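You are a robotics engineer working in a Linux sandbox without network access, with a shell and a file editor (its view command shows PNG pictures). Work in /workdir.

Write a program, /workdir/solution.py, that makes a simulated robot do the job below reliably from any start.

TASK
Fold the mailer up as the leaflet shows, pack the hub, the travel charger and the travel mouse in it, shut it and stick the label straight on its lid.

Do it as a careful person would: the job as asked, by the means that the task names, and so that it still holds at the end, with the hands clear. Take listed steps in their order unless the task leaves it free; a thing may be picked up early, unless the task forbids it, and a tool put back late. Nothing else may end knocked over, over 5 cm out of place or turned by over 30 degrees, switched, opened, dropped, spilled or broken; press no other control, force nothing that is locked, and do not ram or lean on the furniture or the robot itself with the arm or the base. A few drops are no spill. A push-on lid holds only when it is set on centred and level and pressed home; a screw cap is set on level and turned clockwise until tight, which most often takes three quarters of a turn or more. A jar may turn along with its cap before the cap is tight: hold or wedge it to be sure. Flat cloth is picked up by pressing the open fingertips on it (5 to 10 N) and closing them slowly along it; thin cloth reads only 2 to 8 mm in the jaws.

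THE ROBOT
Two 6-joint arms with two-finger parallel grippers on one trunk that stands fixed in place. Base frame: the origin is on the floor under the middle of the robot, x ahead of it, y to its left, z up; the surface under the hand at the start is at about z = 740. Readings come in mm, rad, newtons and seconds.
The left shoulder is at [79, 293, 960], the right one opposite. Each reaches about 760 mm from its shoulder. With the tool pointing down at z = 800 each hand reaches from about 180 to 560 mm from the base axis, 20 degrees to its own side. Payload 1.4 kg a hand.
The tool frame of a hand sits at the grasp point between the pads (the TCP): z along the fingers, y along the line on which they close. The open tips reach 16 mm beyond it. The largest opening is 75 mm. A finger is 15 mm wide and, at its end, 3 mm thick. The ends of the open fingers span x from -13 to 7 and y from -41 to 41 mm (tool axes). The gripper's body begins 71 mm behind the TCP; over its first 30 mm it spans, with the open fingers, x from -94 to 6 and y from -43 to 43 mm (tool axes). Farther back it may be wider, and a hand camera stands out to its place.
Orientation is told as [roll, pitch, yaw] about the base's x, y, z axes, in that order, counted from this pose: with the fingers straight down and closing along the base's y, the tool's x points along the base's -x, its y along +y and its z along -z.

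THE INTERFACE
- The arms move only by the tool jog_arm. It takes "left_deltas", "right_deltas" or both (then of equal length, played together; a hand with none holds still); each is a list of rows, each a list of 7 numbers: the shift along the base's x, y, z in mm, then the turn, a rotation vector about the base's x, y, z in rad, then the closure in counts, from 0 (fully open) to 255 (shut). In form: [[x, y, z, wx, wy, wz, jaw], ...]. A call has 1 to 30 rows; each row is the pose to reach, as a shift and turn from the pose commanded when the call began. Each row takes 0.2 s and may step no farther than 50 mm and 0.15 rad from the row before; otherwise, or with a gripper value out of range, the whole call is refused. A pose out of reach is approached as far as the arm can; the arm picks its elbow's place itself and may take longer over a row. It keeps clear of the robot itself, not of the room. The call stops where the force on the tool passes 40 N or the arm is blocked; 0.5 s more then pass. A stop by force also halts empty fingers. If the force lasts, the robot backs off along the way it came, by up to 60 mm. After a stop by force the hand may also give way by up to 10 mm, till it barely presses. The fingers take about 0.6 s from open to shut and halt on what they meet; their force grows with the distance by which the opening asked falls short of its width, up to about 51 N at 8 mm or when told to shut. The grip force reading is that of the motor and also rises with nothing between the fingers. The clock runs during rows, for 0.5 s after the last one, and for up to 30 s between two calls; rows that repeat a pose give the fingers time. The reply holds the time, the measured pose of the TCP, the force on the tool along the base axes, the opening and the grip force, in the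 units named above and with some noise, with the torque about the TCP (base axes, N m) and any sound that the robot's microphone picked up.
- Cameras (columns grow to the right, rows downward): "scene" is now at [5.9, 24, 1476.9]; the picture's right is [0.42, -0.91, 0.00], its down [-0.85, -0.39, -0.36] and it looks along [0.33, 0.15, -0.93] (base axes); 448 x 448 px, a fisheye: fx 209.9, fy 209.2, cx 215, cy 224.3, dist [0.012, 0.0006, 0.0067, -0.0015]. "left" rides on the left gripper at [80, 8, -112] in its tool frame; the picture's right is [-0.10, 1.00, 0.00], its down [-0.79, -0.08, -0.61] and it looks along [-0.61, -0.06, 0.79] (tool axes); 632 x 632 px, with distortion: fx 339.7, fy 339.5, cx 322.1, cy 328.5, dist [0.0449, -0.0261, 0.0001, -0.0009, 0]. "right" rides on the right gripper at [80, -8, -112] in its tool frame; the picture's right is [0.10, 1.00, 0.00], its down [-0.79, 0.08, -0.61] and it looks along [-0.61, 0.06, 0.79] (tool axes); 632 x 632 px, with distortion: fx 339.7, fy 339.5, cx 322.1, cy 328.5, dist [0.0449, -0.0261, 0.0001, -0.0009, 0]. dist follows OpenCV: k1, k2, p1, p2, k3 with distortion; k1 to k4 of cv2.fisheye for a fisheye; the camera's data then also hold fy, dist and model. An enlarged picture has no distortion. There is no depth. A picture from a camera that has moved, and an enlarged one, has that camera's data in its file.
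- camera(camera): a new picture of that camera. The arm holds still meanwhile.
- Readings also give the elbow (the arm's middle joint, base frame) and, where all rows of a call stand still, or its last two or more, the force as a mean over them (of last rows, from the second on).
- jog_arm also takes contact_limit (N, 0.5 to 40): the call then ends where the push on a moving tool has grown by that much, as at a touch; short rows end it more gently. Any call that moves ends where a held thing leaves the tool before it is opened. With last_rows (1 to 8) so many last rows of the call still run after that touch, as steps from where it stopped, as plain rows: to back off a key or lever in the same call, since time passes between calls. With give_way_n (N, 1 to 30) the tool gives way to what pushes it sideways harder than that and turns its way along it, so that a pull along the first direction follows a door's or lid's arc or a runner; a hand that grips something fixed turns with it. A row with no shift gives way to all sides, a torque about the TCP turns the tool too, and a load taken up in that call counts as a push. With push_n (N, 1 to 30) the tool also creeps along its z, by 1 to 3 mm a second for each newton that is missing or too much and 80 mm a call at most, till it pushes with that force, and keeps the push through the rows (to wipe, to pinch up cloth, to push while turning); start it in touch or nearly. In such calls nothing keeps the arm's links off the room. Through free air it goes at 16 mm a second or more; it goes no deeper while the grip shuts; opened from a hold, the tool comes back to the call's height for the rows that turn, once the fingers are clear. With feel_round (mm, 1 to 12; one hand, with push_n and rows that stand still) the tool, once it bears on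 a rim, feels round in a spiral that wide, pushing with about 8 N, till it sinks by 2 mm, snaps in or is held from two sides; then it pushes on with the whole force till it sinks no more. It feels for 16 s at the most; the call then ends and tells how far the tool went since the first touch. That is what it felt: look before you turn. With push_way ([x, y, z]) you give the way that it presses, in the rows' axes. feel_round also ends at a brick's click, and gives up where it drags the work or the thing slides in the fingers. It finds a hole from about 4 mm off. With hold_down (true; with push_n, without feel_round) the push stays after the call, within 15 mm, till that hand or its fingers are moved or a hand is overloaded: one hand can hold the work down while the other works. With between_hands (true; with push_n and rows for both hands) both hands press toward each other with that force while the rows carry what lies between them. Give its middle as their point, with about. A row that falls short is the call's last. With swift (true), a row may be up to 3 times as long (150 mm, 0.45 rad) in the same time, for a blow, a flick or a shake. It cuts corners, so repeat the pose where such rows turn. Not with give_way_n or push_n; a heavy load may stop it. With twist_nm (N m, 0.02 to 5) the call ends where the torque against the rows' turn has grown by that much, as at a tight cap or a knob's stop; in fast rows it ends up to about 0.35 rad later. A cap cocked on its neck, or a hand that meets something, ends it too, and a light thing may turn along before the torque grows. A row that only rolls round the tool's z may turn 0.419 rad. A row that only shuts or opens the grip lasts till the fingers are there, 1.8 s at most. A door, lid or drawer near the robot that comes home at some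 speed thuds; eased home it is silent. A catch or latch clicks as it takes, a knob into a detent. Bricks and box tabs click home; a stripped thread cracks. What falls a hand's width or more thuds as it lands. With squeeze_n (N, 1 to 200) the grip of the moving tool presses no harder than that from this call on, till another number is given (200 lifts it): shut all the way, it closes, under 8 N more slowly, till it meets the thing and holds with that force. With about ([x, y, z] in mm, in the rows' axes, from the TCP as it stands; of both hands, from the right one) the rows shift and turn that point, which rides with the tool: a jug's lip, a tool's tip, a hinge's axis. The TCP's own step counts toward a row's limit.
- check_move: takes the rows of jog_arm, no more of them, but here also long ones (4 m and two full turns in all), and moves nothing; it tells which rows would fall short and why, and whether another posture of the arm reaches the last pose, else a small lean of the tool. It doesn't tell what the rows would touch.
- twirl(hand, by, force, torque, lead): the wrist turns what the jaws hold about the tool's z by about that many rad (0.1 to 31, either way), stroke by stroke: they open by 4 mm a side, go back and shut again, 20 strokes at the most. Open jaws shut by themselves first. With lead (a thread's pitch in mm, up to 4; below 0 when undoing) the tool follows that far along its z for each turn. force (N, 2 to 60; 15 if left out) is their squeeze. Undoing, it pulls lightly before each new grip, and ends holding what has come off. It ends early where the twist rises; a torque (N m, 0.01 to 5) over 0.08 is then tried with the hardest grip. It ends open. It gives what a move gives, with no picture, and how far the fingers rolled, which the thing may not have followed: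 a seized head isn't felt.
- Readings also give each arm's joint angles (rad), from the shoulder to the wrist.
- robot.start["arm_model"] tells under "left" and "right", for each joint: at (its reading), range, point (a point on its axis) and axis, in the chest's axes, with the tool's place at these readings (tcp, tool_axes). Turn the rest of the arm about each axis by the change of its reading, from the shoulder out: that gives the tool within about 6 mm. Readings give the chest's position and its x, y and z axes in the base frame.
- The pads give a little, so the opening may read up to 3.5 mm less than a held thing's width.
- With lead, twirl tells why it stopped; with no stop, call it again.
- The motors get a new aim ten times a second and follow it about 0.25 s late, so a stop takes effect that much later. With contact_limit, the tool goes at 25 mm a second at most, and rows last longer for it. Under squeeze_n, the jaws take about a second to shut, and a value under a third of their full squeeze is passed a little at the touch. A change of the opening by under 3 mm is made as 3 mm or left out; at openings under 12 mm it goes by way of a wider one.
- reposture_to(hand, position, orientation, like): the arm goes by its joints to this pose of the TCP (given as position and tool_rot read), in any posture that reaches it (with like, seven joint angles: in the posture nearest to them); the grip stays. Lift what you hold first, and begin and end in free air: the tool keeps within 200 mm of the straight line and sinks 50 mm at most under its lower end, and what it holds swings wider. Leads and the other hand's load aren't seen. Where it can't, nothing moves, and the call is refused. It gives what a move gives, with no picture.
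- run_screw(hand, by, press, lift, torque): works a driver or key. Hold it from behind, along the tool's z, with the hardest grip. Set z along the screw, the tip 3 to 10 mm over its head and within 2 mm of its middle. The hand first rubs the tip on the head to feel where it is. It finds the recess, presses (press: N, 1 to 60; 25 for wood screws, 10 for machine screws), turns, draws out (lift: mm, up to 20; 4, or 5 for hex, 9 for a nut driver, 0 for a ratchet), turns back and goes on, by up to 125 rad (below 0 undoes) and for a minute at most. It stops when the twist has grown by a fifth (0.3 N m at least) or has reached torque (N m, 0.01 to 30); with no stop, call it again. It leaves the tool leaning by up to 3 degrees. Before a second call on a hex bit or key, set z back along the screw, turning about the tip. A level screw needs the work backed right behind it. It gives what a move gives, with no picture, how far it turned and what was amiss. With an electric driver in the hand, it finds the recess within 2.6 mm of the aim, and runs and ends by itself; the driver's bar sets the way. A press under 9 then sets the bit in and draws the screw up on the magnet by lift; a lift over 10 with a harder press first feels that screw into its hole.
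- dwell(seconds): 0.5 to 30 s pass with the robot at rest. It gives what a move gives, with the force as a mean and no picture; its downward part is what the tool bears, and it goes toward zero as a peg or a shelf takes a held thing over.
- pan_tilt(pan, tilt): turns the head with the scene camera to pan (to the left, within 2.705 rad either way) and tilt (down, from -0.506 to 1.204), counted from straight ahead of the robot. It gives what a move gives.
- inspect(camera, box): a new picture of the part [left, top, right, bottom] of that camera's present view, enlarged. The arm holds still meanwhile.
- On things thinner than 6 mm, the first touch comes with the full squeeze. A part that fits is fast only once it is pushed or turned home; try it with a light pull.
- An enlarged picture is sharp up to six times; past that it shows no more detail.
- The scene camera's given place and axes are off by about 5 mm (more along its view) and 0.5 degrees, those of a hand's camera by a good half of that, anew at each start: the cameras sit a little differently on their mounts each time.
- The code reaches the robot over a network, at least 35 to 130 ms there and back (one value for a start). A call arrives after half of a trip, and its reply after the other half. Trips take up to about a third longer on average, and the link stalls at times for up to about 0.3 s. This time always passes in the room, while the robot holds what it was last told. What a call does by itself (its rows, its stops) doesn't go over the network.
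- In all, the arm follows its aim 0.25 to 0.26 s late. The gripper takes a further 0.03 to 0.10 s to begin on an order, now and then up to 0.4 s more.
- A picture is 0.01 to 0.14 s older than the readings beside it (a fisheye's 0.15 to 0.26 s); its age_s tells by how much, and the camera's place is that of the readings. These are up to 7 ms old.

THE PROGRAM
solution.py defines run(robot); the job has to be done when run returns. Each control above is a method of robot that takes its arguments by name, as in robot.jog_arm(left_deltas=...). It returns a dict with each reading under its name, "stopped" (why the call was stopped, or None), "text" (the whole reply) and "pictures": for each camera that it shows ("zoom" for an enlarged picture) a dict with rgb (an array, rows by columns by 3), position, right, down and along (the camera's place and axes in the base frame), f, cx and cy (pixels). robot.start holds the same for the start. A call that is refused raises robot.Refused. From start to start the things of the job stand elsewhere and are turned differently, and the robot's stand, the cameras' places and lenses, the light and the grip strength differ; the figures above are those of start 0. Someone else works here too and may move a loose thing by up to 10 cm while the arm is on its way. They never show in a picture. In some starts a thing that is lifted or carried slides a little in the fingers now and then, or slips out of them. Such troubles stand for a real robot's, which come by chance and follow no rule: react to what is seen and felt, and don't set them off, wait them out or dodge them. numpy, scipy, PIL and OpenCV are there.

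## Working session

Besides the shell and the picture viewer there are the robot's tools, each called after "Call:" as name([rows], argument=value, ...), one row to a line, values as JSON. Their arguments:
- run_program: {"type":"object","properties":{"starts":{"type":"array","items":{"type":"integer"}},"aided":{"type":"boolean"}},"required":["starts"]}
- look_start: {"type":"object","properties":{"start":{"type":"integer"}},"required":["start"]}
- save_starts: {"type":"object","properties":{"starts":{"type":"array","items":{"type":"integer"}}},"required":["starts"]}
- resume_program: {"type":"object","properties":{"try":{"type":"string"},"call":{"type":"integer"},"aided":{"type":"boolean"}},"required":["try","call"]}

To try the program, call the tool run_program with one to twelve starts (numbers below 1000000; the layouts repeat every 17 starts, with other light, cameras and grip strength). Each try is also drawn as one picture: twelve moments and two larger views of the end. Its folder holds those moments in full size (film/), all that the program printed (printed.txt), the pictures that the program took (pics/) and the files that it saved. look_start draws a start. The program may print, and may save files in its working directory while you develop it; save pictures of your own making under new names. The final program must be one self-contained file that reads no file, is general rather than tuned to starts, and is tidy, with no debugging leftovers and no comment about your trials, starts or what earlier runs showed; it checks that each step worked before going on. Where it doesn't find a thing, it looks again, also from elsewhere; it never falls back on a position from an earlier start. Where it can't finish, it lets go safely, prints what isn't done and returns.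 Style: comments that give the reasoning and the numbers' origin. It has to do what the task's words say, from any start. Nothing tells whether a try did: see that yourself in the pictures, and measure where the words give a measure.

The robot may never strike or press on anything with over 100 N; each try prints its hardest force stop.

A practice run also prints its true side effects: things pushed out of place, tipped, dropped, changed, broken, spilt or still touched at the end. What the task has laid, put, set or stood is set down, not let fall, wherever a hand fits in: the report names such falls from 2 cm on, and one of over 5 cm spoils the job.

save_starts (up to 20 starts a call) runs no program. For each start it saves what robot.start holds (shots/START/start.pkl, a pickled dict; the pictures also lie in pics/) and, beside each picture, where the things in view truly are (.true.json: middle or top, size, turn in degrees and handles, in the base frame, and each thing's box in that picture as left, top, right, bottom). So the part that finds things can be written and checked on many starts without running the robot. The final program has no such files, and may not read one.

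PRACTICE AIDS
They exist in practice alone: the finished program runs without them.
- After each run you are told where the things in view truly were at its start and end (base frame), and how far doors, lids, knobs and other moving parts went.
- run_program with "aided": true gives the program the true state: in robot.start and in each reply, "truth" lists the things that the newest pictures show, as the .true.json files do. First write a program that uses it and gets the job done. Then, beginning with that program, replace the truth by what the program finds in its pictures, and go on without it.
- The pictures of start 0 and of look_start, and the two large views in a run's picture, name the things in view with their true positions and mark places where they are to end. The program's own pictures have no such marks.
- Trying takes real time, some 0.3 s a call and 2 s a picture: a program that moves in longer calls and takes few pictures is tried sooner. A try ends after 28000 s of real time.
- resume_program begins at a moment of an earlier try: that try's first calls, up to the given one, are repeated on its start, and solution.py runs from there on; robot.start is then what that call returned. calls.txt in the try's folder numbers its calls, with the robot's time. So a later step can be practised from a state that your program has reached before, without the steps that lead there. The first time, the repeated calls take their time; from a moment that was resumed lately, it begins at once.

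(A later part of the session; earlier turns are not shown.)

Call:
run_program(starts=[155,163,164,165,166,167,172,182], aided=true)

```text
start 155: the program ran to its end; ended at 1293 s after 801 calls; force stops 1, the hardest at 52 N; side effects: none; picture: runs/127_start155/film.png
truly, at the start (base frame, mm): mailer middle [435.0, 22.0, 741.0], turned 164.0 degrees; hub middle [351.0, 223.0, 748.0], turned -82.0 degrees; mailer inside top [434.0, 18.0, 743.0], turned 164.0 degrees; travel charger middle [322.0, -296.0, 751.0], turned -152.0 degrees; travel mouse middle [535.0, 248.0, 752.0], turned -135.0 degrees; label middle [488.0, -443.0, 815.0], turned -71.0 degrees; mailer right front ear middle [337.0, 136.0, 741.0], turned to -0.0 degrees (shut 90.0, open 0.0); mailer tuck flap middle [367.0, -217.0, 741.0], turned to -0.0 degrees (shut 90.0, open 0.0); mailer right outer wall middle [308.0, 57.0, 741.0], turned to -0.0 degrees (shut 90.0, open 0.0); mailer right wall top middle [277.0, 66.0, 741.0], turned to 0.0 degrees (shut 90.0, open 0.0); mailer right inner wall middle [247.0, 74.0, 741.0], turned to 0.0 degrees (shut 90.0, open 0.0); mailer lid middle [389.0, -141.0, 741.0], turned to -0.0 degrees (shut 90.0, open 0.0); mailer right lid wing middle [280.0, -111.0, 741.0], turned to 0.0 degrees (shut 90.0, open 0.0); mailer right back ear middle [292.0, -25.0, 741.0], turned to 0.0 degrees (shut 90.0, open 0.0); mailer front wall middle [458.0, 103.0, 741.0], turned to 0.0 degrees (shut 90.0, open 0.0); mailer left lid wing middle [497.0, -172.0, 741.0], turned to 0.0 degrees (shut 90.0, open 0.0)
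truly, at the end (base frame, mm): mailer middle [391.0, 48.0, 741.0], turned -69.0 degrees; label middle [398.0, 27.0, 801.0], turned -70.0 degrees; orange clip caddy middle [290.0, 350.0, 759.0], turned -84.0 degrees; label feeder middle [524.0, -431.0, 777.0], turned -71.0 degrees; mailer left wall top middle [356.0, 141.0, 799.0], turned to 80.2 degrees (shut 90.0, open 0.0); mailer left outer wall middle [354.0, 144.0, 770.0], turned to 89.6 degrees (shut 90.0, open 0.0); mailer left front ear middle [326.0, 130.0, 769.0], turned to 89.5 degrees (shut 90.0, open 0.0); mailer left inner wall middle [357.0, 138.0, 772.0], turned to 99.0 degrees (shut 90.0, open 0.0); mailer left back ear middle [385.0, 152.0, 768.0], turned to 89.5 degrees (shut 90.0, open 0.0); mailer left lid wing middle [358.0, 132.0, 778.0], turned to 94.7 degrees (shut 90.0, open 0.0)
truly, parts that move: mailer right front ear turns from 90 (shut) to 0 (open) degrees: -0 at the start, -27.1 to 147.8 on the way, 89.5 at the end; mailer tuck flap turns from 90 (shut) to 0 (open) degrees: -0 at the start, -1 to 114.3 on the way, 91.7 at the end; mailer right outer wall turns from 90 (shut) to 0 (open) degrees: -0 at the start, -0 to 90.4 on the way, 89.6 at the end; mailer right wall top turns from 90 (shut) to 0 (open) degrees: 0 at the start, -0.1 to 98.9 on the way, 80.7 at the end; mailer right inner wall turns from 90 (shut) to 0 (open) degrees: 0 at the start, 0 to 103.6 on the way, 98.5 at the end; mailer lid turns from 90 (shut) to 0 (open) degrees: -0 at the start, -25.8 to 88.2 on the way, 87.9 at the end; mailer right lid wing turns from 90 (shut) to 0 (open) degrees: 0 at the start, -3.6 to 153.2 on the way, 90.5 at the end; mailer right back ear turns from 90 (shut) to 0 (open) degrees: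 0 at the start, -1 to 148.2 on the way, 89.5 at the end

start 163: the program ran to its end; ended at 1034 s after 601 calls; force stops 0; side effects: none; picture: runs/127_start163/film.png
truly, at the start (base frame, mm): mailer middle [463.0, -139.0, 741.0], turned 34.0 degrees; hub middle [600.0, 290.0, 748.0], turned -77.0 degrees; mailer inside top [461.0, -135.0, 743.0], turned 34.0 degrees; travel charger middle [447.0, -354.0, 751.0], turned 97.0 degrees; travel mouse middle [408.0, 263.0, 752.0], turned 101.0 degrees; label middle [676.0, -366.0, 815.0], turned -73.0 degrees; mailer tuck flap middle [324.0, 67.0, 741.0], turned to -0.0 degrees (shut 90.0, open 0.0); mailer lid middle [369.0, 1.0, 741.0], turned to -0.0 degrees (shut 90.0, open 0.0); mailer right lid wing middle [462.0, 65.0, 741.0], turned to 0.0 degrees (shut 90.0, open 0.0); mailer left lid wing middle [275.0, -61.0, 741.0], turned to 0.0 degrees (shut 90.0, open 0.0); mailer back wall middle [416.0, -68.0, 741.0], turned to -0.0 degrees (shut 90.0, open 0.0); mailer right back ear middle [520.0, 0.0, 741.0], turned to 0.0 degrees (shut 90.0, open 0.0); orange clip caddy middle [390.0, 350.0, 759.0], turned -84.0 degrees; mailer left back ear middle [313.0, -139.0, 741.0], turned to 0.0 degrees (shut 90.0, open 0.0); mailer left inner wall middle [301.0, -248.0, 741.0], turned to 0.0 degrees (shut 90.0, open 0.0); mailer left front ear middle [406.0, -278.0, 741.0], turned to -0.0 degrees (shut 90.0, open 0.0)
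truly, at the end (base frame, mm): mailer middle [355.0, -25.0, 741.0], turned -89.0 degrees; label middle [352.0, -47.0, 801.0], turned -90.0 degrees; orange clip caddy middle [390.0, 350.0, 759.0], turned -84.0 degrees; mailer right wall top middle [357.0, -125.0, 799.0], turned to 79.9 degrees (shut 90.0, open 0.0); mailer right front ear middle [325.0, -125.0, 769.0], turned to 89.5 degrees (shut 90.0, open 0.0); mailer right outer wall middle [357.0, -128.0, 770.0], turned to 89.6 degrees (shut 90.0, open 0.0); mailer right lid wing middle [356.0, -117.0, 778.0], turned to 88.9 degrees (shut 90.0, open 0.0); mailer right inner wall middle [357.0, -121.0, 772.0], turned to 99.3 degrees (shut 90.0, open 0.0); mailer left wall top middle [353.0, 76.0, 799.0], turned to 80.9 degrees (shut 90.0, open 0.0); mailer left front ear middle [321.0, 75.0, 769.0], turned to 89.5 degrees (shut 90.0, open 0.0); mailer left outer wall middle [353.0, 79.0, 770.0], turned to 89.6 degrees (shut 90.0, open 0.0); mailer left inner wall middle [353.0, 72.0, 772.0], turned to 98.3 degrees (shut 90.0, open 0.0); mailer left lid wing middle [353.0, 65.0, 779.0], turned to 96.4 degrees (shut 90.0, open 0.0)
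truly, parts that move: mailer tuck flap turns from 90 (shut) to 0 (open) degrees: -0 at the start, -0 to 112.7 on the way, 91.7 at the end; mailer lid turns from 90 (shut) to 0 (open) degrees: -0 at the start, -24.6 to 88.4 on the way, 87.9 at the end; mailer right lid wing turns from 90 (shut) to 0 (open) degrees: 0 at the start, -1.8 to 148.3 on the way, 88.9 at the end; mailer left lid wing turns from 90 (shut) to 0 (open) degrees: 0 at the start, -5.6 to 162.4 on the way, 96.4 at the end; mailer back wall turns from 90 (shut) to 0 (open) degrees: -0 at the start, -0.7 to 91.4 on the way, 91.3 at the end; mailer right back ear turns from 90 (shut) to 0 (open) degrees: 0 at the start, -1 to 147.6 on the way, 89.5 at the end; mailer left back ear turns from 90 (shut) to 0 (open) degrees: 0 at the start, -5 to 145.9 on the way, 89.5 at the end; mailer left inner wall turns from 90 (shut) to 0 (open) degrees: 0 at the start, 0 to 112.2 on the way, 98.3 at the end

start 164: the program ran to its end; ended at 1004 s after 610 calls; force stops 0; side effects: none; picture: runs/127_start164/film.png
truly, at the start (base frame, mm): mailer middle [438.0, -112.0, 741.0], turned -58.0 degrees; hub middle [386.0, 141.0, 748.0], turned 24.0 degrees; mailer inside top [442.0, -109.0, 743.0], turned -58.0 degrees; travel charger middle [312.0, -460.0, 751.0], turned -16.0 degrees; travel mouse middle [544.0, 191.0, 752.0], turned -13.0 degrees; label middle [460.0, -405.0, 815.0], turned -118.0 degrees; mailer left inner wall middle [334.0, 54.0, 741.0], turned to 0.0 degrees (shut 90.0, open 0.0); mailer left front ear middle [301.0, -51.0, 741.0], turned to -0.0 degrees (shut 90.0, open 0.0); mailer left wall top middle [351.0, 27.0, 741.0], turned to 0.0 degrees (shut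 90.0, open 0.0); mailer left outer wall middle [368.0, 0.0, 741.0], turned to -0.0 degrees (shut 90.0, open 0.0); mailer front wall middle [367.0, -157.0, 741.0], turned to 0.0 degrees (shut 90.0, open 0.0); mailer right front ear middle [434.0, -262.0, 741.0], turned to -0.0 degrees (shut 90.0, open 0.0); mailer left back ear middle [443.0, 39.0, 741.0], turned to 0.0 degrees (shut 90.0, open 0.0); mailer right outer wall middle [509.0, -223.0, 741.0], turned to -0.0 degrees (shut 90.0, open 0.0); mailer right wall top middle [526.0, -250.0, 741.0], turned to 0.0 degrees (shut 90.0, open 0.0); label feeder middle [493.0, -423.0, 777.0], turned -118.0 degrees
truly, at the end (base frame, mm): mailer middle [370.0, 16.0, 741.0], turned -84.0 degrees; label middle [371.0, -5.0, 801.0], turned -84.0 degrees; orange clip caddy middle [340.0, 300.0, 759.0], turned -84.0 degrees; label feeder middle [481.0, -427.0, 777.0], turned -109.0 degrees; mailer left wall top middle [360.0, 116.0, 799.0], turned to 80.8 degrees (shut 90.0, open 0.0); mailer left front ear middle [328.0, 112.0, 769.0], turned to 89.5 degrees (shut 90.0, open 0.0); mailer left outer wall middle [359.0, 119.0, 770.0], turned to 89.6 degrees (shut 90.0, open 0.0); mailer right wall top middle [381.0, -83.0, 799.0], turned to 80.6 degrees (shut 90.0, open 0.0); mailer right front ear middle [349.0, -87.0, 769.0], turned to 89.5 degrees (shut 90.0, open 0.0); mailer left lid wing middle [360.0, 107.0, 778.0], turned to 90.8 degrees (shut 90.0, open 0.0); mailer left inner wall middle [360.0, 112.0, 772.0], turned to 98.3 degrees (shut 90.0, open 0.0); mailer left back ear middle [391.0, 119.0, 768.0], turned to 89.5 degrees (shut 90.0, open 0.0); mailer right outer wall middle [381.0, -87.0, 770.0], turned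 to 89.6 degrees (shut 90.0, open 0.0); mailer right lid wing middle [379.0, -75.0, 778.0], turned to 90.1 degrees (shut 90.0, open 0.0); mailer right inner wall middle [380.0, -80.0, 772.0], turned to 98.6 degrees (shut 90.0, open 0.0)
truly, parts that move: mailer left inner wall turns from 90 (shut) to 0 (open) degrees: 0 at the start, 0 to 107.3 on the way, 98.3 at the end; mailer left front ear turns from 90 (shut) to 0 (open) degrees: -0 at the start, -39.5 to 156.2 on the way, 89.5 at the end; mailer left wall top turns from 90 (shut) to 0 (open) degrees: 0 at the start, -0.1 to 99.3 on the way, 80.8 at the end; mailer left outer wall turns from 90 (shut) to 0 (open) degrees: -0 at the start, -0 to 90.5 on the way, 89.6 at the end; mailer front wall turns from 90 (shut) to 0 (open) degrees: 0 at the start, 0 to 151.4 on the way, 89.1 at the end; mailer right front ear turns from 90 (shut) to 0 (open) degrees: -0 at the start, -18.5 to 150.2 on the way, 89.5 at the end; mailer left back ear turns from 90 (shut) to 0 (open) degrees: 0 at the start, -1.1 to 148 on the way, 89.5 at the end; mailer right outer wall turns from 90 (shut) to 0 (open) degrees: -0 at the start, -0 to 90.4 on the way, 89.6 at the end

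start 165: the program ran to its end; ended at 1113 s after 683 calls; force stops 0; side effects: none; picture: runs/127_start165/film.png
truly, at the start (base frame, mm): mailer middle [415.0, -124.0, 741.0], turned -105.0 degrees; hub middle [381.0, 288.0, 748.0], turned -59.0 degrees; mailer inside top [419.0, -125.0, 743.0], turned -105.0 degrees; travel charger middle [250.0, -357.0, 751.0], turned 58.0 degrees; travel mouse middle [288.0, 62.0, 752.0], turned 178.0 degrees; label middle [432.0, -462.0, 815.0], turned -102.0 degrees; mailer right inner wall middle [365.0, -313.0, 741.0], turned to 0.0 degrees (shut 90.0, open 0.0); mailer right wall top middle [373.0, -283.0, 741.0], turned to 0.0 degrees (shut 90.0, open 0.0); mailer right outer wall middle [382.0, -252.0, 741.0], turned to -0.0 degrees (shut 90.0, open 0.0); mailer left front ear middle [366.0, 18.0, 741.0], turned to -0.0 degrees (shut 90.0, open 0.0); mailer right front ear middle [303.0, -224.0, 741.0], turned to -0.0 degrees (shut 90.0, open 0.0); mailer front wall middle [333.0, -103.0, 741.0], turned to 0.0 degrees (shut 90.0, open 0.0); mailer right back ear middle [464.0, -267.0, 741.0], turned to 0.0 degrees (shut 90.0, open 0.0); label feeder middle [469.0, -469.0, 777.0], turned -102.0 degrees; mailer left outer wall middle [449.0, 3.0, 741.0], turned to -0.0 degrees (shut 90.0, open 0.0); mailer left wall top middle [457.0, 34.0, 741.0], turned to 0.0 degrees (shut 90.0, open 0.0)
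truly, at the end (base frame, mm): mailer middle [353.0, -34.0, 741.0], turned -94.0 degrees; travel charger middle [339.0, -77.0, 754.0], turned 86.0 degrees; label middle [351.0, -56.0, 801.0], turned -94.0 degrees; orange clip caddy middle [240.0, 300.0, 759.0], turned -84.0 degrees; label feeder middle [454.0, -467.0, 777.0], turned -97.0 degrees; mailer right wall top middle [346.0, -134.0, 799.0], turned to 79.9 degrees (shut 90.0, open 0.0); mailer right front ear middle [314.0, -132.0, 769.0], turned to 89.5 degrees (shut 90.0, open 0.0); mailer right outer wall middle [346.0, -137.0, 770.0], turned to 89.6 degrees (shut 90.0, open 0.0); mailer right lid wing middle [346.0, -126.0, 778.0], turned to 90.0 degrees (shut 90.0, open 0.0); mailer right inner wall middle [347.0, -130.0, 772.0], turned to 99.3 degrees (shut 90.0, open 0.0); mailer left wall top middle [361.0, 66.0, 799.0], turned to 81.7 degrees (shut 90.0, open 0.0); mailer left front ear middle [329.0, 68.0, 769.0], turned to 89.5 degrees (shut 90.0, open 0.0)
truly, parts that move: mailer right inner wall turns from 90 (shut) to 0 (open) degrees: 0 at the start, 0 to 105.8 on the way, 99.3 at the end; mailer right wall top turns from 90 (shut) to 0 (open) degrees: 0 at the start, -0.2 to 99.2 on the way, 79.9 at the end; mailer right outer wall turns from 90 (shut) to 0 (open) degrees: -0 at the start, -0.2 to 90.5 on the way, 89.6 at the end; mailer left front ear turns from 90 (shut) to 0 (open) degrees: -0 at the start, -13.6 to 152.4 on the way, 89.5 at the end; mailer right front ear turns from 90 (shut) to 0 (open) degrees: -0 at the start, -29.5 to 147.3 on the way, 89.5 at the end; mailer front wall turns from 90 (shut) to 0 (open) degrees: 0 at the start, -1.6 to 148.8 on the way, 89.1 at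 the end; mailer right back ear turns from 90 (shut) to 0 (open) degrees: 0 at the start, -1 to 148.2 on the way, 89.5 at the end; mailer left outer wall turns from 90 (shut) to 0 (open) degrees: -0 at the start, -0.2 to 90.5 on the way, 89.6 at the end

start 166: the program ran to its end; ended at 979 s after 574 calls; force stops 0; side effects: none; picture: runs/127_start166/film.png
truly, at the start (base frame, mm): mailer middle [428.0, 73.0, 741.0], turned -68.0 degrees; hub middle [637.0, 309.0, 748.0], turned -99.0 degrees; mailer inside top [431.0, 74.0, 743.0], turned -68.0 degrees; travel charger middle [435.0, -226.0, 751.0], turned -64.0 degrees; travel mouse middle [484.0, 335.0, 752.0], turned 107.0 degrees; label middle [588.0, -209.0, 815.0], turned -124.0 degrees; orange clip caddy middle [340.0, 450.0, 759.0], turned -84.0 degrees; mailer left inner wall middle [354.0, 253.0, 741.0], turned to 0.0 degrees (shut 90.0, open 0.0); mailer left wall top middle [366.0, 224.0, 741.0], turned to 0.0 degrees (shut 90.0, open 0.0); mailer left outer wall middle [378.0, 195.0, 741.0], turned to -0.0 degrees (shut 90.0, open 0.0); mailer left back ear middle [458.0, 220.0, 741.0], turned to 0.0 degrees (shut 90.0, open 0.0); mailer left lid wing middle [542.0, 241.0, 741.0], turned to 0.0 degrees (shut 90.0, open 0.0); mailer left front ear middle [303.0, 157.0, 741.0], turned to -0.0 degrees (shut 90.0, open 0.0)
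truly, at the end (base frame, mm): mailer middle [371.0, 11.0, 741.0], turned -89.0 degrees; travel charger middle [360.0, -33.0, 754.0], turned -89.0 degrees; label middle [372.0, -11.0, 801.0], turned -89.0 degrees; orange clip caddy middle [340.0, 450.0, 759.0], turned -84.0 degrees; mailer left wall top middle [369.0, 111.0, 799.0], turned to 79.6 degrees (shut 90.0, open 0.0); mailer left front ear middle [337.0, 111.0, 769.0], turned to 89.5 degrees (shut 90.0, open 0.0); mailer left outer wall middle [369.0, 115.0, 770.0], turned to 89.6 degrees (shut 90.0, open 0.0); mailer left lid wing middle [368.0, 103.0, 778.0], turned to 90.8 degrees (shut 90.0, open 0.0); mailer left inner wall middle [369.0, 107.0, 772.0], turned to 99.5 degrees (shut 90.0, open 0.0); mailer right wall top middle [372.0, -89.0, 799.0], turned to 80.7 degrees (shut 90.0, open 0.0); mailer left back ear middle [400.0, 112.0, 768.0], turned to 89.5 degrees (shut 90.0, open 0.0); mailer right front ear middle [340.0, -90.0, 769.0], turned to 89.5 degrees (shut 90.0, open 0.0); mailer right outer wall middle [373.0, -92.0, 770.0], turned to 89.6 degrees (shut 90.0, open 0.0); mailer right lid wing middle [371.0, -80.0, 778.0], turned to 91.2 degrees (shut 90.0, open 0.0); mailer right inner wall middle [372.0, -85.0, 772.0], turned to 98.4 degrees (shut 90.0, open 0.0)
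truly, parts that move: mailer left inner wall turns from 90 (shut) to 0 (open) degrees: 0 at the start, 0 to 113.5 on the way, 99.5 at the end; mailer left wall top turns from 90 (shut) to 0 (open) degrees: 0 at the start, -0.2 to 98.2 on the way, 79.6 at the end; mailer left outer wall turns from 90 (shut) to 0 (open) degrees: -0 at the start, -0 to 90.5 on the way, 89.6 at the end; mailer left back ear turns from 90 (shut) to 0 (open) degrees: 0 at the start, -1 to 146.9 on the way, 89.5 at the end; mailer left lid wing turns from 90 (shut) to 0 (open) degrees: 0 at the start, -2.7 to 153.3 on the way, 90.8 at the end; mailer left front ear turns from 90 (shut) to 0 (open) degrees: -0 at the start, -29.5 to 147.6 on the way, 89.5 at the end; mailer front wall turns from 90 (shut) to 0 (open) degrees: 0 at the start, 0 to 148.8 on the way, 89.1 at the end; mailer back wall turns from 90 (shut) to 0 (open) degrees: -0 at the start, -0.5 to 91.4 on the way, 91.3 at the end

start 167: the program ran to its end; ended at 1081 s after 657 calls; force stops 0; side effects: none; picture: runs/127_start167/film.png
truly, at the start (base frame, mm): mailer middle [370.0, -189.0, 741.0], turned -98.0 degrees; hub middle [529.0, 223.0, 748.0], turned -122.0 degrees; mailer inside top [373.0, -190.0, 743.0], turned -98.0 degrees; travel charger middle [465.0, -383.0, 751.0], turned 99.0 degrees; travel mouse middle [532.0, 74.0, 752.0], turned -38.0 degrees; label middle [628.0, -420.0, 815.0], turned -96.0 degrees; mailer right outer wall middle [351.0, -320.0, 741.0], turned to -0.0 degrees (shut 90.0, open 0.0); mailer right wall top middle [347.0, -351.0, 741.0], turned to 0.0 degrees (shut 90.0, open 0.0); mailer right inner wall middle [343.0, -382.0, 741.0], turned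 to 0.0 degrees (shut 90.0, open 0.0); orange clip caddy middle [290.0, 250.0, 759.0], turned -84.0 degrees; mailer right front ear middle [269.0, -301.0, 741.0], turned to -0.0 degrees (shut 90.0, open 0.0); mailer right back ear middle [435.0, -324.0, 741.0], turned to 0.0 degrees (shut 90.0, open 0.0); mailer front wall middle [286.0, -177.0, 741.0], turned to 0.0 degrees (shut 90.0, open 0.0); mailer back wall middle [454.0, -201.0, 741.0], turned to -0.0 degrees (shut 90.0, open 0.0); mailer right lid wing middle [522.0, -324.0, 741.0], turned to 0.0 degrees (shut 90.0, open 0.0); mailer lid middle [536.0, -212.0, 741.0], turned to -0.0 degrees (shut 90.0, open 0.0)
truly, at the end (base frame, mm): mailer middle [354.0, -31.0, 741.0], turned -89.0 degrees; travel charger middle [342.0, -75.0, 754.0], turned 90.0 degrees; label middle [353.0, -53.0, 801.0], turned -89.0 degrees; orange clip caddy middle [290.0, 250.0, 759.0], turned -84.0 degrees; mailer right wall top middle [355.0, -131.0, 799.0], turned to 80.1 degrees (shut 90.0, open 0.0); mailer right front ear middle [323.0, -131.0, 769.0], turned to 89.5 degrees (shut 90.0, open 0.0); mailer right outer wall middle [355.0, -134.0, 770.0], turned to 89.6 degrees (shut 90.0, open 0.0); mailer right lid wing middle [354.0, -122.0, 778.0], turned to 90.8 degrees (shut 90.0, open 0.0); mailer right inner wall middle [355.0, -127.0, 772.0], turned to 99.1 degrees (shut 90.0, open 0.0); grooved post middle [545.0, 700.0, 876.0], turned -90.0 degrees; mailer left wall top middle [353.0, 70.0, 799.0], turned to 81.1 degrees (shut 90.0, open 0.0); mailer left front ear middle [321.0, 69.0, 769.0], turned to 89.5 degrees (shut 90.0, open 0.0)
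truly, parts that move: mailer right outer wall turns from 90 (shut) to 0 (open) degrees: -0 at the start, -0 to 90.5 on the way, 89.6 at the end; mailer right wall top turns from 90 (shut) to 0 (open) degrees: 0 at the start, -0.2 to 98.2 on the way, 80.1 at the end; mailer right inner wall turns from 90 (shut) to 0 (open) degrees: 0 at the start, 0 to 108.7 on the way, 99.1 at the end; mailer right front ear turns from 90 (shut) to 0 (open) degrees: -0 at the start, -31.6 to 147.5 on the way, 89.5 at the end; mailer right back ear turns from 90 (shut) to 0 (open) degrees: 0 at the start, -1 to 148.1 on the way, 89.5 at the end; mailer front wall turns from 90 (shut) to 0 (open) degrees: 0 at the start, -0.9 to 149.4 on the way, 89.1 at the end; mailer back wall turns from 90 (shut) to 0 (open) degrees: -0 at the start, -0.6 to 91.4 on the way, 91.3 at the end; mailer right lid wing turns from 90 (shut) to 0 (open) degrees: 0 at the start, -2.5 to 155.5 on the way, 90.8 at the end

start 172: the program ran to its end; ended at 659 s after 476 calls; force stops 0; side effects: kit box is still touched; picture: runs/127_start172/film.png
truly, at the start (base frame, mm): mailer middle [435.0, 22.0, 741.0], turned 164.0 degrees; hub middle [351.0, 223.0, 748.0], turned -82.0 degrees; mailer inside top [434.0, 18.0, 743.0], turned 164.0 degrees; travel charger middle [322.0, -295.0, 751.0], turned -152.0 degrees; travel mouse middle [535.0, 249.0, 752.0], turned -135.0 degrees; label middle [488.0, -443.0, 815.0], turned -71.0 degrees; orange clip caddy middle [290.0, 350.0, 759.0], turned -84.0 degrees; mailer right lid wing middle [280.0, -111.0, 741.0], turned to 0.0 degrees (shut 90.0, open 0.0); mailer lid middle [389.0, -141.0, 741.0], turned to -0.0 degrees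 (shut 90.0, open 0.0); mailer tuck flap middle [367.0, -217.0, 741.0], turned to -0.0 degrees (shut 90.0, open 0.0); mailer right back ear middle [292.0, -25.0, 741.0], turned to 0.0 degrees (shut 90.0, open 0.0); mailer back wall middle [412.0, -60.0, 741.0], turned to -0.0 degrees (shut 90.0, open 0.0); mailer left lid wing middle [497.0, -172.0, 741.0], turned to 0.0 degrees (shut 90.0, open 0.0); mailer right outer wall middle [308.0, 57.0, 741.0], turned to -0.0 degrees (shut 90.0, open 0.0); mailer right wall top middle [277.0, 66.0, 741.0], turned to 0.0 degrees (shut 90.0, open 0.0); mailer right inner wall middle [247.0, 74.0, 741.0], turned to 0.0 degrees (shut 90.0, open 0.0)
truly, at the end (base frame, mm): mailer middle [432.0, 40.0, 741.0], turned 151.0 degrees; mailer inside top [430.0, 36.0, 743.0], turned 151.0 degrees; travel charger middle [292.0, -388.0, 751.0], turned -152.0 degrees; travel mouse middle [536.0, 298.0, 752.0], turned -129.0 degrees; label middle [488.0, -443.0, 815.0], turned -71.0 degrees; mailer front wall middle [473.0, 114.0, 742.0], turned to 0.0 degrees (shut 90.0, open 0.0); mailer back wall middle [390.0, -34.0, 745.0], turned to 6.2 degrees (shut 90.0, open 0.0); mailer left outer wall middle [547.0, -25.0, 742.0], turned to 0.0 degrees (shut 90.0, open 0.0); mailer left front ear middle [582.0, 51.0, 742.0], turned to 0.0 degrees (shut 90.0, open 0.0); mailer left back ear middle [499.0, -94.0, 744.0], turned to 0.1 degrees (shut 90.0, open 0.0); mailer left wall top middle [574.0, -41.0, 742.0], turned to -0.0 degrees (shut 90.0, open 0.0); mailer lid middle [349.0, -107.0, 751.0], turned to -2.2 degrees (shut 90.0, open 0.0); mailer right outer wall middle [317.0, 105.0, 742.0], turned to 0.0 degrees (shut 90.0, open 0.0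); mailer right front ear middle [364.0, 174.0, 742.0], turned to 0.0 degrees (shut 90.0, open 0.0); mailer right lid wing middle [250.0, -52.0, 751.0], turned to -1.5 degrees (shut 90.0, open 0.0); mailer right back ear middle [282.0, 28.0, 744.0], turned to -0.1 degrees (shut 90.0, open 0.0)
truly, parts that move: mailer right lid wing turns from 90 (shut) to 0 (open) degrees: 0 at the start, -3.4 to 0.1 on the way, -1.5 at the end; mailer lid turns from 90 (shut) to 0 (open) degrees: -0 at the start, -4 to 11 on the way, -2.2 at the end; mailer tuck flap turns from 90 (shut) to 0 (open) degrees: -0 at the start, -0 to 1.4 on the way, 1 at the end; mailer right back ear turns from 90 (shut) to 0 (open) degrees: 0 at the start, -0.2 to 0 on the way, -0.1 at the end; mailer back wall turns from 90 (shut) to 0 (open) degrees: -0 at the start, -1.1 to 37.4 on the way, 6.2 at the end; mailer left lid wing turns from 90 (shut) to 0 (open) degrees: 0 at the start, 0 to 0.1 on the way, 0 at the end; mailer right outer wall turns from 90 (shut) to 0 (open) degrees: -0 at the start, -0 to 2 on the way, 0 at the end; mailer right wall top turns from 90 (shut) to 0 (open) degrees: 0 at the start, 0 to 0 on the way, -0 at the end
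Trying again, as the front wall isn't in the jaws.
Trying again, as the front wall isn't in the jaws.

start 182: the program ran to its end; ended at 1113 s after 752 calls; force stops 0; side effects: none; picture: runs/127_start182/film.png
truly, at the start (base frame, mm): mailer middle [415.0, -124.0, 741.0], turned -105.0 degrees; hub middle [381.0, 288.0, 748.0], turned -59.0 degrees; mailer inside top [419.0, -125.0, 743.0], turned -105.0 degrees; travel charger middle [250.0, -357.0, 751.0], turned 58.0 degrees; travel mouse middle [288.0, 62.0, 752.0], turned 178.0 degrees; label middle [432.0, -462.0, 815.0], turned -102.0 degrees; mailer left front ear middle [366.0, 18.0, 741.0], turned to -0.0 degrees (shut 90.0, open 0.0); mailer front wall middle [333.0, -103.0, 741.0], turned to 0.0 degrees (shut 90.0, open 0.0); mailer right front ear middle [303.0, -224.0, 741.0], turned to -0.0 degrees (shut 90.0, open 0.0); mailer right outer wall middle [382.0, -252.0, 741.0], turned to -0.0 degrees (shut 90.0, open 0.0); mailer right wall top middle [373.0, -283.0, 741.0], turned to 0.0 degrees (shut 90.0, open 0.0); mailer right inner wall middle [365.0, -313.0, 741.0], turned to 0.0 degrees (shut 90.0, open 0.0); mailer left outer wall middle [449.0, 3.0, 741.0], turned to -0.0 degrees (shut 90.0, open 0.0); mailer left wall top middle [457.0, 34.0, 741.0], turned to 0.0 degrees (shut 90.0, open 0.0); mailer right back ear middle [464.0, -267.0, 741.0], turned to 0.0 degrees (shut 90.0, open 0.0); mailer left inner wall middle [465.0, 64.0, 741.0], turned to 0.0 degrees (shut 90.0, open 0.0)
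truly, at the end (base frame, mm): mailer middle [352.0, -9.0, 741.0], turned -85.0 degrees; label middle [353.0, -33.0, 801.0], turned -85.0 degrees; orange clip caddy middle [240.0, 300.0, 759.0], turned -84.0 degrees; label feeder middle [456.0, -468.0, 777.0], turned -96.0 degrees; mailer right wall top middle [361.0, -108.0, 799.0], turned to 80.2 degrees (shut 90.0, open 0.0); mailer right front ear middle [329.0, -111.0, 769.0], turned to 89.5 degrees (shut 90.0, open 0.0); mailer left wall top middle [343.0, 91.0, 799.0], turned to 81.7 degrees (shut 90.0, open 0.0); mailer right outer wall middle [361.0, -112.0, 770.0], turned to 89.6 degrees (shut 90.0, open 0.0); grooved post middle [495.0, 750.0, 876.0], turned -90.0 degrees; mailer right lid wing middle [359.0, -100.0, 778.0], turned to 90.2 degrees (shut 90.0, open 0.0); mailer right inner wall middle [361.0, -105.0, 772.0], turned to 98.9 degrees (shut 90.0, open 0.0); mailer left front ear middle [312.0, 88.0, 769.0], turned to 89.5 degrees (shut 90.0, open 0.0); mailer left outer wall middle [343.0, 94.0, 770.0], turned to 89.6 degrees (shut 90.0, open 0.0); mailer left inner wall middle [344.0, 87.0, 771.0], turned to 97.5 degrees (shut 90.0, open 0.0); mailer left lid wing middle [343.0, 82.0, 778.0], turned to 92.6 degrees (shut 90.0, open 0.0); mailer left back ear middle [374.0, 94.0, 768.0], turned to 89.5 degrees (shut 90.0, open 0.0)
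truly, parts that move: mailer left front ear turns from 90 (shut) to 0 (open) degrees: -0 at the start, -12.2 to 158.9 on the way, 89.5 at the end; mailer front wall turns from 90 (shut) to 0 (open) degrees: 0 at the start, -5.3 to 148.3 on the way, 89.1 at the end; mailer right front ear turns from 90 (shut) to 0 (open) degrees: -0 at the start, -27.8 to 150 on the way, 89.5 at the end; mailer right outer wall turns from 90 (shut) to 0 (open) degrees: -0 at the start, -0.1 to 90.5 on the way, 89.6 at the end; mailer right wall top turns from 90 (shut) to 0 (open) degrees: 0 at the start, -0.2 to 99.1 on the way, 80.2 at the end; mailer right inner wall turns from 90 (shut) to 0 (open) degrees: 0 at the start, 0 to 105.8 on the way, 98.9 at the end; mailer left outer wall turns from 90 (shut) to 0 (open) degrees: -0 at the start, -0.1 to 90.5 on the way, 89.6 at the end; mailer left wall top turns from 90 (shut) to 0 (open) degrees: 0 at the start, -0.2 to 98.5 on the way, 81.7 at the end
```

```bash
cd /workdir; grep -v survey runs/127_start172/log.txt | sed -E 's/ (L[A-Za-z]+|R[A-Za-z]+)[=~]-?[0-9]+//g' | cut -c1-170 | head -90
```

```text
--- 0 finding the things [0] t=0.0
[55] seek label (0.63,[ 483.9 -439.    19.8]) err[-1.5  0.8  0.3]
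[55] seek travel mouse (0.54,[526.9 252.  -40.9]) err[ 0.8 -0.6  3.6]
[55] seek travel charger (0.71,[ 317.9 -292.6  -61.8]) err[-0.2  0.8 -0.3]
[55] seek hub (0.44,[342.6 223.  -81.6]) err[ 0.3 -1.9 -0.1]
CHECKPOINT finding the things 127_start172 56
--- 1 making room [56] t=92.1
[139] note -1 -1 (232.00,[233.5 -10.    0. ]) (50.00,[355. -10.   0.]) (0.00,[355. -10.   0.]) (65.00,[355. -10.  -5.]) (80.00,[355. -10.  10.])
[143] sight travel mouse 0.58 [-1.9  2.9 -6.5] err[-1.1  2.3 -2.9]
[147] gripped: box 435,22,741 h-106 F~-0 | l off [-0.  -0.3 -0.8] F [-1  0  1] g54.5
[154] put: box 435,22,741 h-106 F~-0 | l off [ 1.6  0.1 -5.7] F [-1  0 -1] g71.4
[164] seek travel mouse (0.55,[524.  299.6 -39.6]) err[-2.6 -2.  -1.1]
[168] sight travel charger 0.76 [ 0.4 -2.5  0.3] err[ 0.2 -1.7 -0. ]
[172] gripped: box 435,22,741 h-106 B~0 | r off [ 1.3  1.9 -0.2] F [0 0 0] g43.7
[179] put: box 435,22,741 h-106 B~0 F~-0 | r off [ 0.5  1.7 -1.4] F [ 0 -1 -3] g59.7
[189] seek travel charger (0.69,[ 288.  -385.6  -60.9]) err[-0.9  1.1  0.6]
[194] sight hub 0.61 [ 2.1  3.4 -1.2] err[ 2.4  1.5 -1.3]
[198] gripped: box 435,22,741 h-106 B~0 F~-0 | l off [2.2 1.  0.7] F [0 0 0] g33.4
[205] put: box 435,22,741 h-106 F~-0 | l off [ 2.3  2.1 -2.1] F [ 0  0 -2] g50.5
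[215] seek hub (0.54,[436.9 348.   48. ]) err[ 1.7 -0.7 -0.5]
CHECKPOINT making room 127_start172 218
--- 2 opening the blank [218] t=290.2
[234] dragged [344.8  25.6 -79.8] [233.5 -10.    0. ]
[249] dragged [281.9   4.  -37.6] [233.5 -10.    0. ]
   # 262 left hand out of reach, approached as far as the arm can: row 1 (row 1: the arm would meet the robot's body; short by 9.0 mm and 0.035 rad)
   # 263 left hand out of reach, approached as far as the arm can: row 1 (row 1: the arm would meet the robot's body; short by 16.0 mm and 0.052 rad)
[268] dragged [234.6 -12.1   1.9] [233.5 -10.    0. ]
[276] tipped: box 236,-14,753 h2 TILT 18 B~17 F~-18 | l off [-1.  -1.2  1. ] F [0 0 3] g0.0
[277] under: box 236,-14,752 h2 TILT 17 B=-1 F~-17 | r off [ 0.9  3.9 -0.6] F [ 2  0 -1] g74.9
[283] prised: box 238,-14,741 h3 B=37 F~-0 lid=11 | r off [ 3.4 -1.7 -6.1] F [ 3  0 -2] g74.9
CHECKPOINT opening the blank 127_start172 290
--- 3 the front and back walls [290] t=399.9
[308] dragged [321.  -53.  109.6] [355. -10.   0.]
[325] dragged [354.3 -66.4  71.8] [355. -10.   0.]
[341] dragged [357.1 -60.8  59.6] [355. -10.   0.]
[357] dragged [353.5 -33.7  28.6] [355. -10.   0.]
[373] dragged [351.   -9.    3.2] [355. -10.   0.]
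[389] dragged [355.   -7.    1.6] [355. -10.   0.]
[394] under: box 431,37,741 h-116 B=2 F~-180 lid=-2 tuck=1 | r off [-0.4  0.7 -1.9] F [1 0 1] g71.2
[396] gripped: box 431,37,741 h-116 B=6 F~-180 lid=-2 | r off [-1.8  0.4 -4.5] F [1 1 0] g0.0
[399] trouble the front wall isn't in the jaws: box 431,37,741 h-116 B=6 F~-180 lid=-2 | l off [-2.3  1.1 -3.9] F [ 2  1 24] g0.0 | r off [-1.8  0.4 -4.5] F [1 1 0] g0.0
[422] dragged [360.    2.   -2.8] [355. -10.   0.]
[436] dragged [355.5 -14.5   0. ] [355. -10.   0.]
[441] under: box 434,31,741 h-119 B=3 F~-180 lid=-2 tuck=1 | r off [-2.3  0.3 -0.2] F [0 0 1] g71.8
[443] gripped: box 434,31,741 h-119 B=6 F~-180 lid=-2 | r off [-1.7 -0.8 -4.9] F [1 2 0] g0.0
[446] trouble the front wall isn't in the jaws: box 434,31,741 h-119 B=6 F~-180 lid=-2 | l off [-2.6 -0.8 -4.2] F [ 2  2 26] g0.0 | r off [-1.7 -0.8 -4.9] F [1 2 0] g0.0
[466] dragged [353.  -12.    1.6] [355. -10.   0.]
[470] under: box 432,40,741 h-119 B=3 F~-180 lid=-2 tuck=1 | r off [0.3 0.8 0.4] F [0 0 1] g69.0
[472] gripped: box 432,40,741 h-119 B=6 F~-180 lid=-2 | r off [ 0.2  0.8 -1.8] F [2 2 0] g0.0
EXC Stuck("the front wall isn't in the jaws") [('sol', 5), ('har', 149), ('e_m', 130), ('i_j', 82), ('f_f', 206), ('f_f', 134), ('e_m', 209)]
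[475] exc: box 432,40,741 h-119 B=6 F~-180 lid=-2
[475] exc: box 432,40,741 h-119 B=6 F~-180 lid=-2 | l off [-3.1  3.  -3.7] F [ 2  1 25] g0.0 | r off [ 0.2  0.8 -1.8] F [2 2 0] g0.0
[array([91.9, 45. , -0.9]), array([ -4.7, -39.2, 137.5])]
```

```bash
cd /workdir && sed -n 1,48p src/e_move.py; sed -n 72,300p src/e_move.py
```

```text
# ---------------------------------------------------------------- moving the mailer about

MIDDLE = np.array([[45.0, 0.0]])    # of the smallest circle round the flat blank
# Where a fingertip may press to drag the blank; the first 16 stay low when its back crease is bent.
DRAG_POINTS = np.array([(x, side * y) for x, y in [
    (30, 185), (-30, 185), (30, 130), (-30, 130), (-85, 122), (-85, 40), (0, 60), (85, 122), (180, 110), (245, 55),
    (170, 30)] for side in SIDES])
# What the mailer is dragged by: points, their height, the hands' twists off the line from their shoulders, and their
# least lean. On the shut box the hands are so near each other that they lean apart, or the wrists would meet.
Handle = namedtuple("Handle", "points top twists lean")
FLAT_BLANK = Handle(DRAG_POINTS, CARD, (30, 65), 0)
BENT_BLANK = Handle(DRAG_POINTS[:16], CARD, (30, 65), 0)
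SHUT_BOX = Handle(np.array([(0, 80), (0, -80)]), LID_Z, (-35,), 15)
# Lines along a hand's edges, in its own frame: x from and to, y with shut fingers, z, and the share
# of the opening that adds to y. Fingers first, then their rail, the motors and the camera.
HAND_POINTS = np.array([(x, side * y, z, side * share) for side in SIDES for x0, x1, y, z, share in [
    (-5, 6, 3, 0, 0.5), (-30, 6, 10, -26, 0.5), (-52, 6, 19, -47, 0.5), (-93, 6, 24, -66, 0.5),
    (-93, 6, 24, -82, 0.5), (-82, -3, 43, -82, 0), (-82, -3, 43, -102, 0), (-82, -3, 15, -102, 0),
    (-92, -14, 24, -135, 0), (-78, -10, 28, -168, 0), (-78, -10, 28, -200, 0), (-78, -10, 28, -235, 0),
    (72, 102, 20, -124, 0), (72, 102, 20, -154, 0)] for x in np.linspace(x0, x1, 2 + (x1 - x0) // 25)])
WALLS_SHAPE = np.array(rectangle(-65, 75, -223, 223), float)    # what the mailer covers with two walls up
BOX_SHAPE = np.array(rectangle(-60, 85, -140, 140), float)      # and with all four
USUAL_PLACE = np.array([355.0, -10.0, 0.0])     # of the mailer: both hands have the most play round it
OVERHANG = 18.0                     # of the floor at the table's edge, to tip the blank; it would fall at 110
COLUMN = 84.0                       # the radius of the robot's column, which the overhanging blank may meet
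NEAREST = COLUMN + FLOOR_X + WALL + 6       # of the flat blank
STATIONS = np.mgrid[325:426:10, -150:131:10, -25:11:5].reshape(3, -1).T.astype(float)    # what both can reach
# A place for a step, with its cost and the points through which the hands then pass.
Choice = namedtuple("Choice", "cost place points")


def hand_points(tip, opening):
    return carry(tip, HAND_POINTS[:, :3] + opening * np.outer(HAND_POINTS[:, 3], [0, 1, 0]))


def off_plate(tcp, opening):
    """How far a hand keeps from the plate that carries the arms. The robot judges that by the pose it reads."""
    x, _, z = hand_points(tcp @ TIP, opening).T
    return np.max([x - 158, z - 855, 790 - z], 0).min()


def distances(taken):
    """For each cell of the map how far it is from the cells taken; negative within them."""
    outside, inside = (cv2.distanceTransform(np.uint8(part), cv2.DIST_L2, 5) for part in (taken == 0, taken > 0))
    return CELL * np.minimum(outside - inside, 500)


    def travel(self, targets):
        """Swing hands {arm: (pose, opening)} through the air to poses that are high over the table."""
        self.rise(*targets)
        postures = {arm: arm.posture(target) for arm, (target, _) in targets.items()}
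        if any(joints is None for joints in postures.values()):
            raise Stuck("a place is out of reach")
        self.play({arm: arm.swing(joints, targets[arm][1]) for arm, joints in postures.items()})

    def stand_by(self, *arms):
        """Beside the mailer the hands hide little of it, and can turn any way."""
        self.travel({arm: (self.beside(arm), arm.opening) for arm in arms})

    def beside(self, arm):
        return pose([max(self.place[0] - 45, 300), self.place[1] + arm.side * 210, TABLE_Z + 110],
                    mirrored(arm.side, 0, 25, 90))

    def hop(self, targets, height=70.0):
        """Bring hands {arm: (pose, opening)} to poses by way of a height over the table."""
        plans = {}
        for arm, (target, opening) in targets.items():
            ends = [pose([0, 0, max(0, TABLE_Z + height - end[2, 3])]) @ end for end in (arm.aim, target)]
            plans[arm] = arm.along([*ends, target], 180, opening=[arm.opening, opening, opening])
        self.play(plans)
        self.settle(*targets)

    def hold(self, arm, place, axes, force=22.0, height=70.0):
        """Pin the card to the table under the shut fingers, so that friction holds it against half that force."""
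        target = self.spot([*place, CARD], axes)
        self.hop({arm: (pose(20 * UP) @ target, 0)}, height)
        self.move(arm, [target, target], 40, [(0, 0, 0), -force * UP])

    def unhold(self, *arms):
        self.play({arm: arm.along([arm.tip, pose(30 * UP) @ arm.tip], 80) for arm in arms})

    def withdraw(self):
        """Let go of whatever the hands touch, draw them out the way that their fingers point, and park them."""
        for arm in self.arms.values():
            with suppress(Stuck):
                if arm.laden:           # goods are set down first
                    self.move(arm, [pose((TABLE_Z + 4 - arm.tip[2, 3]) * UP) @ arm.tip], 25, contact_limit=8)
            with suppress(Stuck):
                self.move(arm, [arm.tip] * 3, opening=min(arm.gap + 14, FULL_OPENING), squeeze_n=200)
                self.move(arm, [arm.aim @ pose([0, 0, -50])])
        self.park(*self.arms.values())

    def insist(self, step, tries=4):
        """Do a step; where it goes wrong, let go, see how the mailer lies, and begin it again."""
        for _ in range(tries - 1):
            try:
                return step()
            except Stuck as trouble:
                print(f"Trying again, as {trouble}.")
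                trace(self, "trouble", trouble, *self.arms.values())
            with suppress(Stuck):
                self.withdraw()
                if self.ground is not None:
                    self.locate()
        return step()

    def rehearse(self, step, place):
        """Go through step(job) in the mind, with the mailer at a place.

        Returns a cost for coming near a joint's limit or the robot's plate, the points that the
        hands pass, and the moments {side: (joints, push, opening)} of the whole step."""
        twin, moves, moments = copy.copy(self), [], []
        twin.place, twin.arms = np.array(place), {side: copy.copy(arm) for side, arm in self.arms.items()}
        for arm in twin.arms.values():
            arm.give = 0.0              # that is kept for when the mailer lies a little off the place

        def play(plans, **_):
            for i in range(max(len(plan) for plan in plans.values())):
                for arm in (arm for arm in plans if i < len(plans[arm])):
                    moves.append((arm, *plans[arm][i]))
                    arm.joints, arm.push, arm.opening = plans[arm][i]
                    arm.goal = arm.joints
                moments.append({side: (arm.goal, arm.push, arm.opening) for side, arm in twin.arms.items()})
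            return "heard: click, click"
        twin.play = play
        twin.settle = twin.rest = twin.survey = twin.expect = twin.sight = lambda *_: True
        twin.slip = lambda *_: None
        try:
            twin.stand_by(*twin.arms.values())
            del moves[:], moments[:-1]
            step(twin)
        except Stuck:
            return np.inf, None, None
        leeway = min(arm.leeway(joints) for arm, joints, _, _ in moves)
        plate = min(off_plate(arm.asked(joints, push), opening) for arm, joints, push, opening in moves)
        points = np.concatenate([hand_points(arm.tip_at(joints), opening) for arm, joints, _, opening in moves])
        return 3000 * max(0, 0.05 - leeway) + 3 * max(0, 14 - plate) ** 2, points, moments

    def clashes(self, moments):
        """In how many of the moments the robot would hold one arm off the other. Only it knows that, so it is asked."""
        steps = [{arm: (pose([0, -4 * side, 0]) @ arm.asked(*moment[side][:2]), moment[side][2])    # 8 mm to spare
                  for side, arm in self.arms.items()} for moment in moments[::2]]
        close, count = [step for step in steps if apart(*(to for to, _ in step.values()))[0] < 260], 0
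        for i in range(0, len(close), 20):
            rows = {arm.name + "_deltas": [arm.row(*step[arm]) for step in steps[:1] + close[i:i + 20]]
                    for arm in self.arms.values()}
            short = re.search(r"row ([\d, ]+)\(.*other arm", self.robot.check_move(**rows)["text"])
            count += 2 * len(short[1].split(",")) if short else 0
        return count

    def station(self, step, shape, before, places=STATIONS):
        """Choose where the mailer, which covers a shape, is to lie for a step."""
        # Costs count as mm off the usual place. Having to move the mailer at all counts 50.
        cost = np.linalg.norm((places - USUAL_PLACE) * [1.5, 1, 3], axis=1)
        cost += 50 * np.any(places != before, 1)
        cost += 1e4 * (placed(places, PANELS["floor"][3])[..., 0].min(1) < self.edge - OVERHANG - 1)
        for first in places[np.argsort(cost)]:
            if (points := self.rehearse(step, first)[1]) is not None:
                break
        else:
            return Choice(np.inf, before, None)
        # The hands take the same room round the mailer wherever it lies. They are to keep 14 mm off other things.
        points = np.unique(6 * np.round(carry(invert(on_table(*first)), points) / 6), axis=0)
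        points = np.r_[points, edge_points(shape, 25)[0]]
        for height in (LOW, TALL):
            room, low = distances(self.heights >= height), points[points[:, 2] < height]
            cost += [12 * max(0, 14 - room[cells(placed(place, low))].min()) for place in places]
        best, guess = Choice(np.inf, before, None), np.zeros(len(places))
        for _ in range(200):
            i = np.argmin(cost + guess)
            if cost[i] + guess[i] >= best.cost:
                break
            lack, points, moments = self.rehearse(step, places[i])
            if cost[i] + lack < best.cost and (count := self.clashes(moments)):
                lack += 100 + 15 * count
            best = min(best, Choice(cost[i] + lack, places[i], points), key=lambda choice: choice.cost)
            # Places near a poor one are likely to be poor too.
            guess = np.maximum(guess, min(lack, 200) * np.exp(-np.sum(((places - places[i]) / [15, 25, 8]) ** 2, 1)))
            guess[i] = np.inf
        return best

    def expect(self, worked, trouble):
        if not worked:
            raise Stuck(trouble)

    def route(self, start, goal):
        """Places, one drag apart, by which the flat blank gets to a goal without touching what has to stay."""
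        room, turned = distances(self.heights), shift(start, goal)[2]
        rim = edge_points(OUTLINE, 40)[0][:, :2] - MIDDLE
        ends = placed([start, goal], MIDDLE)[:, 0]
        # A way leads by one stop, and the blank turns before it, at it or after it.
        stops = grid(np.arange(self.edge + 130, 500, 20), np.arange(-200, 201, 20), 0).reshape(-1, 3)[:, :2]
        ways = [np.c_[[ends[0], stop, stop, ends[1]], start[2] + turned * np.array([0, *shares, 1])]
                for stop in [ends[1], *stops] for shares in ((1, 1), (0.5, 0.5), (0, 0), (0, 1), (0.25, 0.75))]

        def cost(way):
            points = placed(np.linspace(way[:-1], way[1:], 10), rim)
            gaps = np.minimum(room[cells(points)], np.linalg.norm(points, axis=-1) - COLUMN).min(-1)
            lengths = np.linalg.norm(np.diff(way, axis=0) * [1, 1, 3], axis=1)
            return lengths @ (1 + np.mean(np.maximum(0, 25 - gaps) ** 2, 0) / 40) + 30 * np.count_nonzero(lengths > 1)
        way, places = min(ways, key=cost), []
        for a, b in zip(way, way[1:]):
            count = int(np.ceil(max(abs(b - a) / [200, 200, 40]) - 0.02))
            places += [np.r_[placed(a + (b - a) * (i + 1) / count, -MIDDLE)[0], a[2] + (b - a)[2] * (i + 1) / count]
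                       for i in range(count)]
        return places

    def meets_body(self, arm, way):
        """Whether the robot would hold an arm off its body on a way, or past its end, where a lagging hand is sent."""
        joints, rows, onward = arm.posture(way[0]), [], unit((way[-1] - way[0])[:3, 3])
        for target in way + [pose(far * onward) @ way[-1] for far in (8, 16)]:
            joints = arm.solve(target, joints)[0]
            rows.append(arm.row(arm.asked(joints, -8 * UP), 0))
        return "robot's body" in self.robot.check_move(**{arm.name + "_deltas": rows})["text"]

    def drag_way(self, arm, tracks, handle, other):
        """The poses of a hand along the track farthest out on its side that it can follow, clear of the other's way."""
        heights, tight = self.heights_but(), []
        for track in sorted(tracks, key=lambda track: -min(arm.side * track[:, 1])):
            out = track - arm.points[0, :2]
            # Beyond 400 mm from its shoulder a hand has to lean outward; nearer, that would fold the arm up.
            leans = np.interp(np.linalg.norm(out, axis=1), [380, 620], [handle.lean, 45])
            for twist in handle.twists if track[:, 0].min() > self.edge + 12 else ():
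                # Leant fingers stand on a corner, 6 mm from their middle.
                way = [pose([*point, TABLE_Z + handle.top + 6 * sin(lean)],
                            hand(bearing(out[3]) - arm.side * twist, lean, bearing(out[3])))
                       for point, lean in zip(track, leans)]
                tried = [way[0], way[3], way[5], pose(100 * UP) @ way[0], pose(30 * UP) @ way[5]]
                if (all(cdist(hand_points(a, 0), hand_points(b, 0)).min() > 35 for a, b in zip(way, other))
                        and not any(hindrance(arm, at, 0, heights) for at in tried)):
                    if not self.meets_body(arm, way):
                        return way
                    trace(self, "note", "tight", arm.name, track[0], track[5], twist)
                    tight.append(way)
        self.expect(tight, "the mailer is out of reach")
        return tight[0]

    def drag(self, goal, handle):
        """Drag the mailer to a place under two fingertips, which press on two of the handle's points."""
        tracks = placed(np.linspace(self.place, self.place + shift(self.place, goal), 6), handle.points)
        # A fingertip creeps over the card by 2 mm and a sixth of its way, so it starts that much behind.
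        tracks += (tracks - tracks.mean(0)) * (0.17 + 2 / (np.linalg.norm(tracks[5] - tracks[0], axis=1)[:, None] + 1))
        ways, way = {}, []
        for arm in self.arms.values():
            ways[arm] = way = self.drag_way(arm, tracks.swapaxes(0, 1), handle, way)
        self.travel({arm: (pose(100 * UP) @ way[0], 0) for arm, way in ways.items()})
        self.hop({arm: (pose(25 * UP) @ way[0], 0) for arm, way in ways.items()})
        self.play({arm: arm.along(way[:1] * 2, 50, [(0, 0, 0), -8 * UP]) for arm, way in ways.items()})
        # The push is right only at the height where the card stopped the finger.
        slips = {arm: arm.tip[:3, 3] - way[0][:3, 3] for arm, way in ways.items()}
        ways = {arm: pose(slips[arm] * UP) @ way for arm, way in ways.items()}
        # The table's friction takes 3 N; what the soft arms still lag is then made up.
        pulls = {arm: 3 * unit(np.diff(way, axis=0)[:, :3, 3]) - 8 * UP for arm, way in ways.items()}
        with suppress(Stuck):           # a drag that ends early is seen by the caller's look
            self.play({arm: arm.along(way[1:], 80, pulls[arm]) for arm, way in ways.items()})
            for _ in range(4):
                lags = {arm: (way[-1][:3, 3] + slips[arm] - arm.tip[:3, 3]) * [1, 1, 0] for arm, way in ways.items()}
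                if max(map(np.linalg.norm, lags.values())) < 2 or "out of reach" in self.play(
                        {arm: arm.along([pose(lag) @ arm.aim], 40, arm.push) for arm, lag in lags.items()}):
                    break
        self.unhold(*ways)
        self.place = np.array(goal, float)
        self.park(*ways)

    def slide(self, goal, near_enough):
        """Bring the blank to a place, looking after each drag where it has got to."""
        places = self.route(self.place, goal)
        for _ in range(len(places) + 6):
            if len(places) <= 1 and np.all(abs(shift(self.place, goal)) < near_enough):
                return
            self.drag(places.pop(0) if places else goal, BENT_BLANK if self.folds else FLAT_BLANK)
            if self.locate() > 40:
                places = self.route(self.place, goal)
            trace(self, "dragged", self.place, goal)
        raise Stuck("the blank doesn't slide to its place")
```

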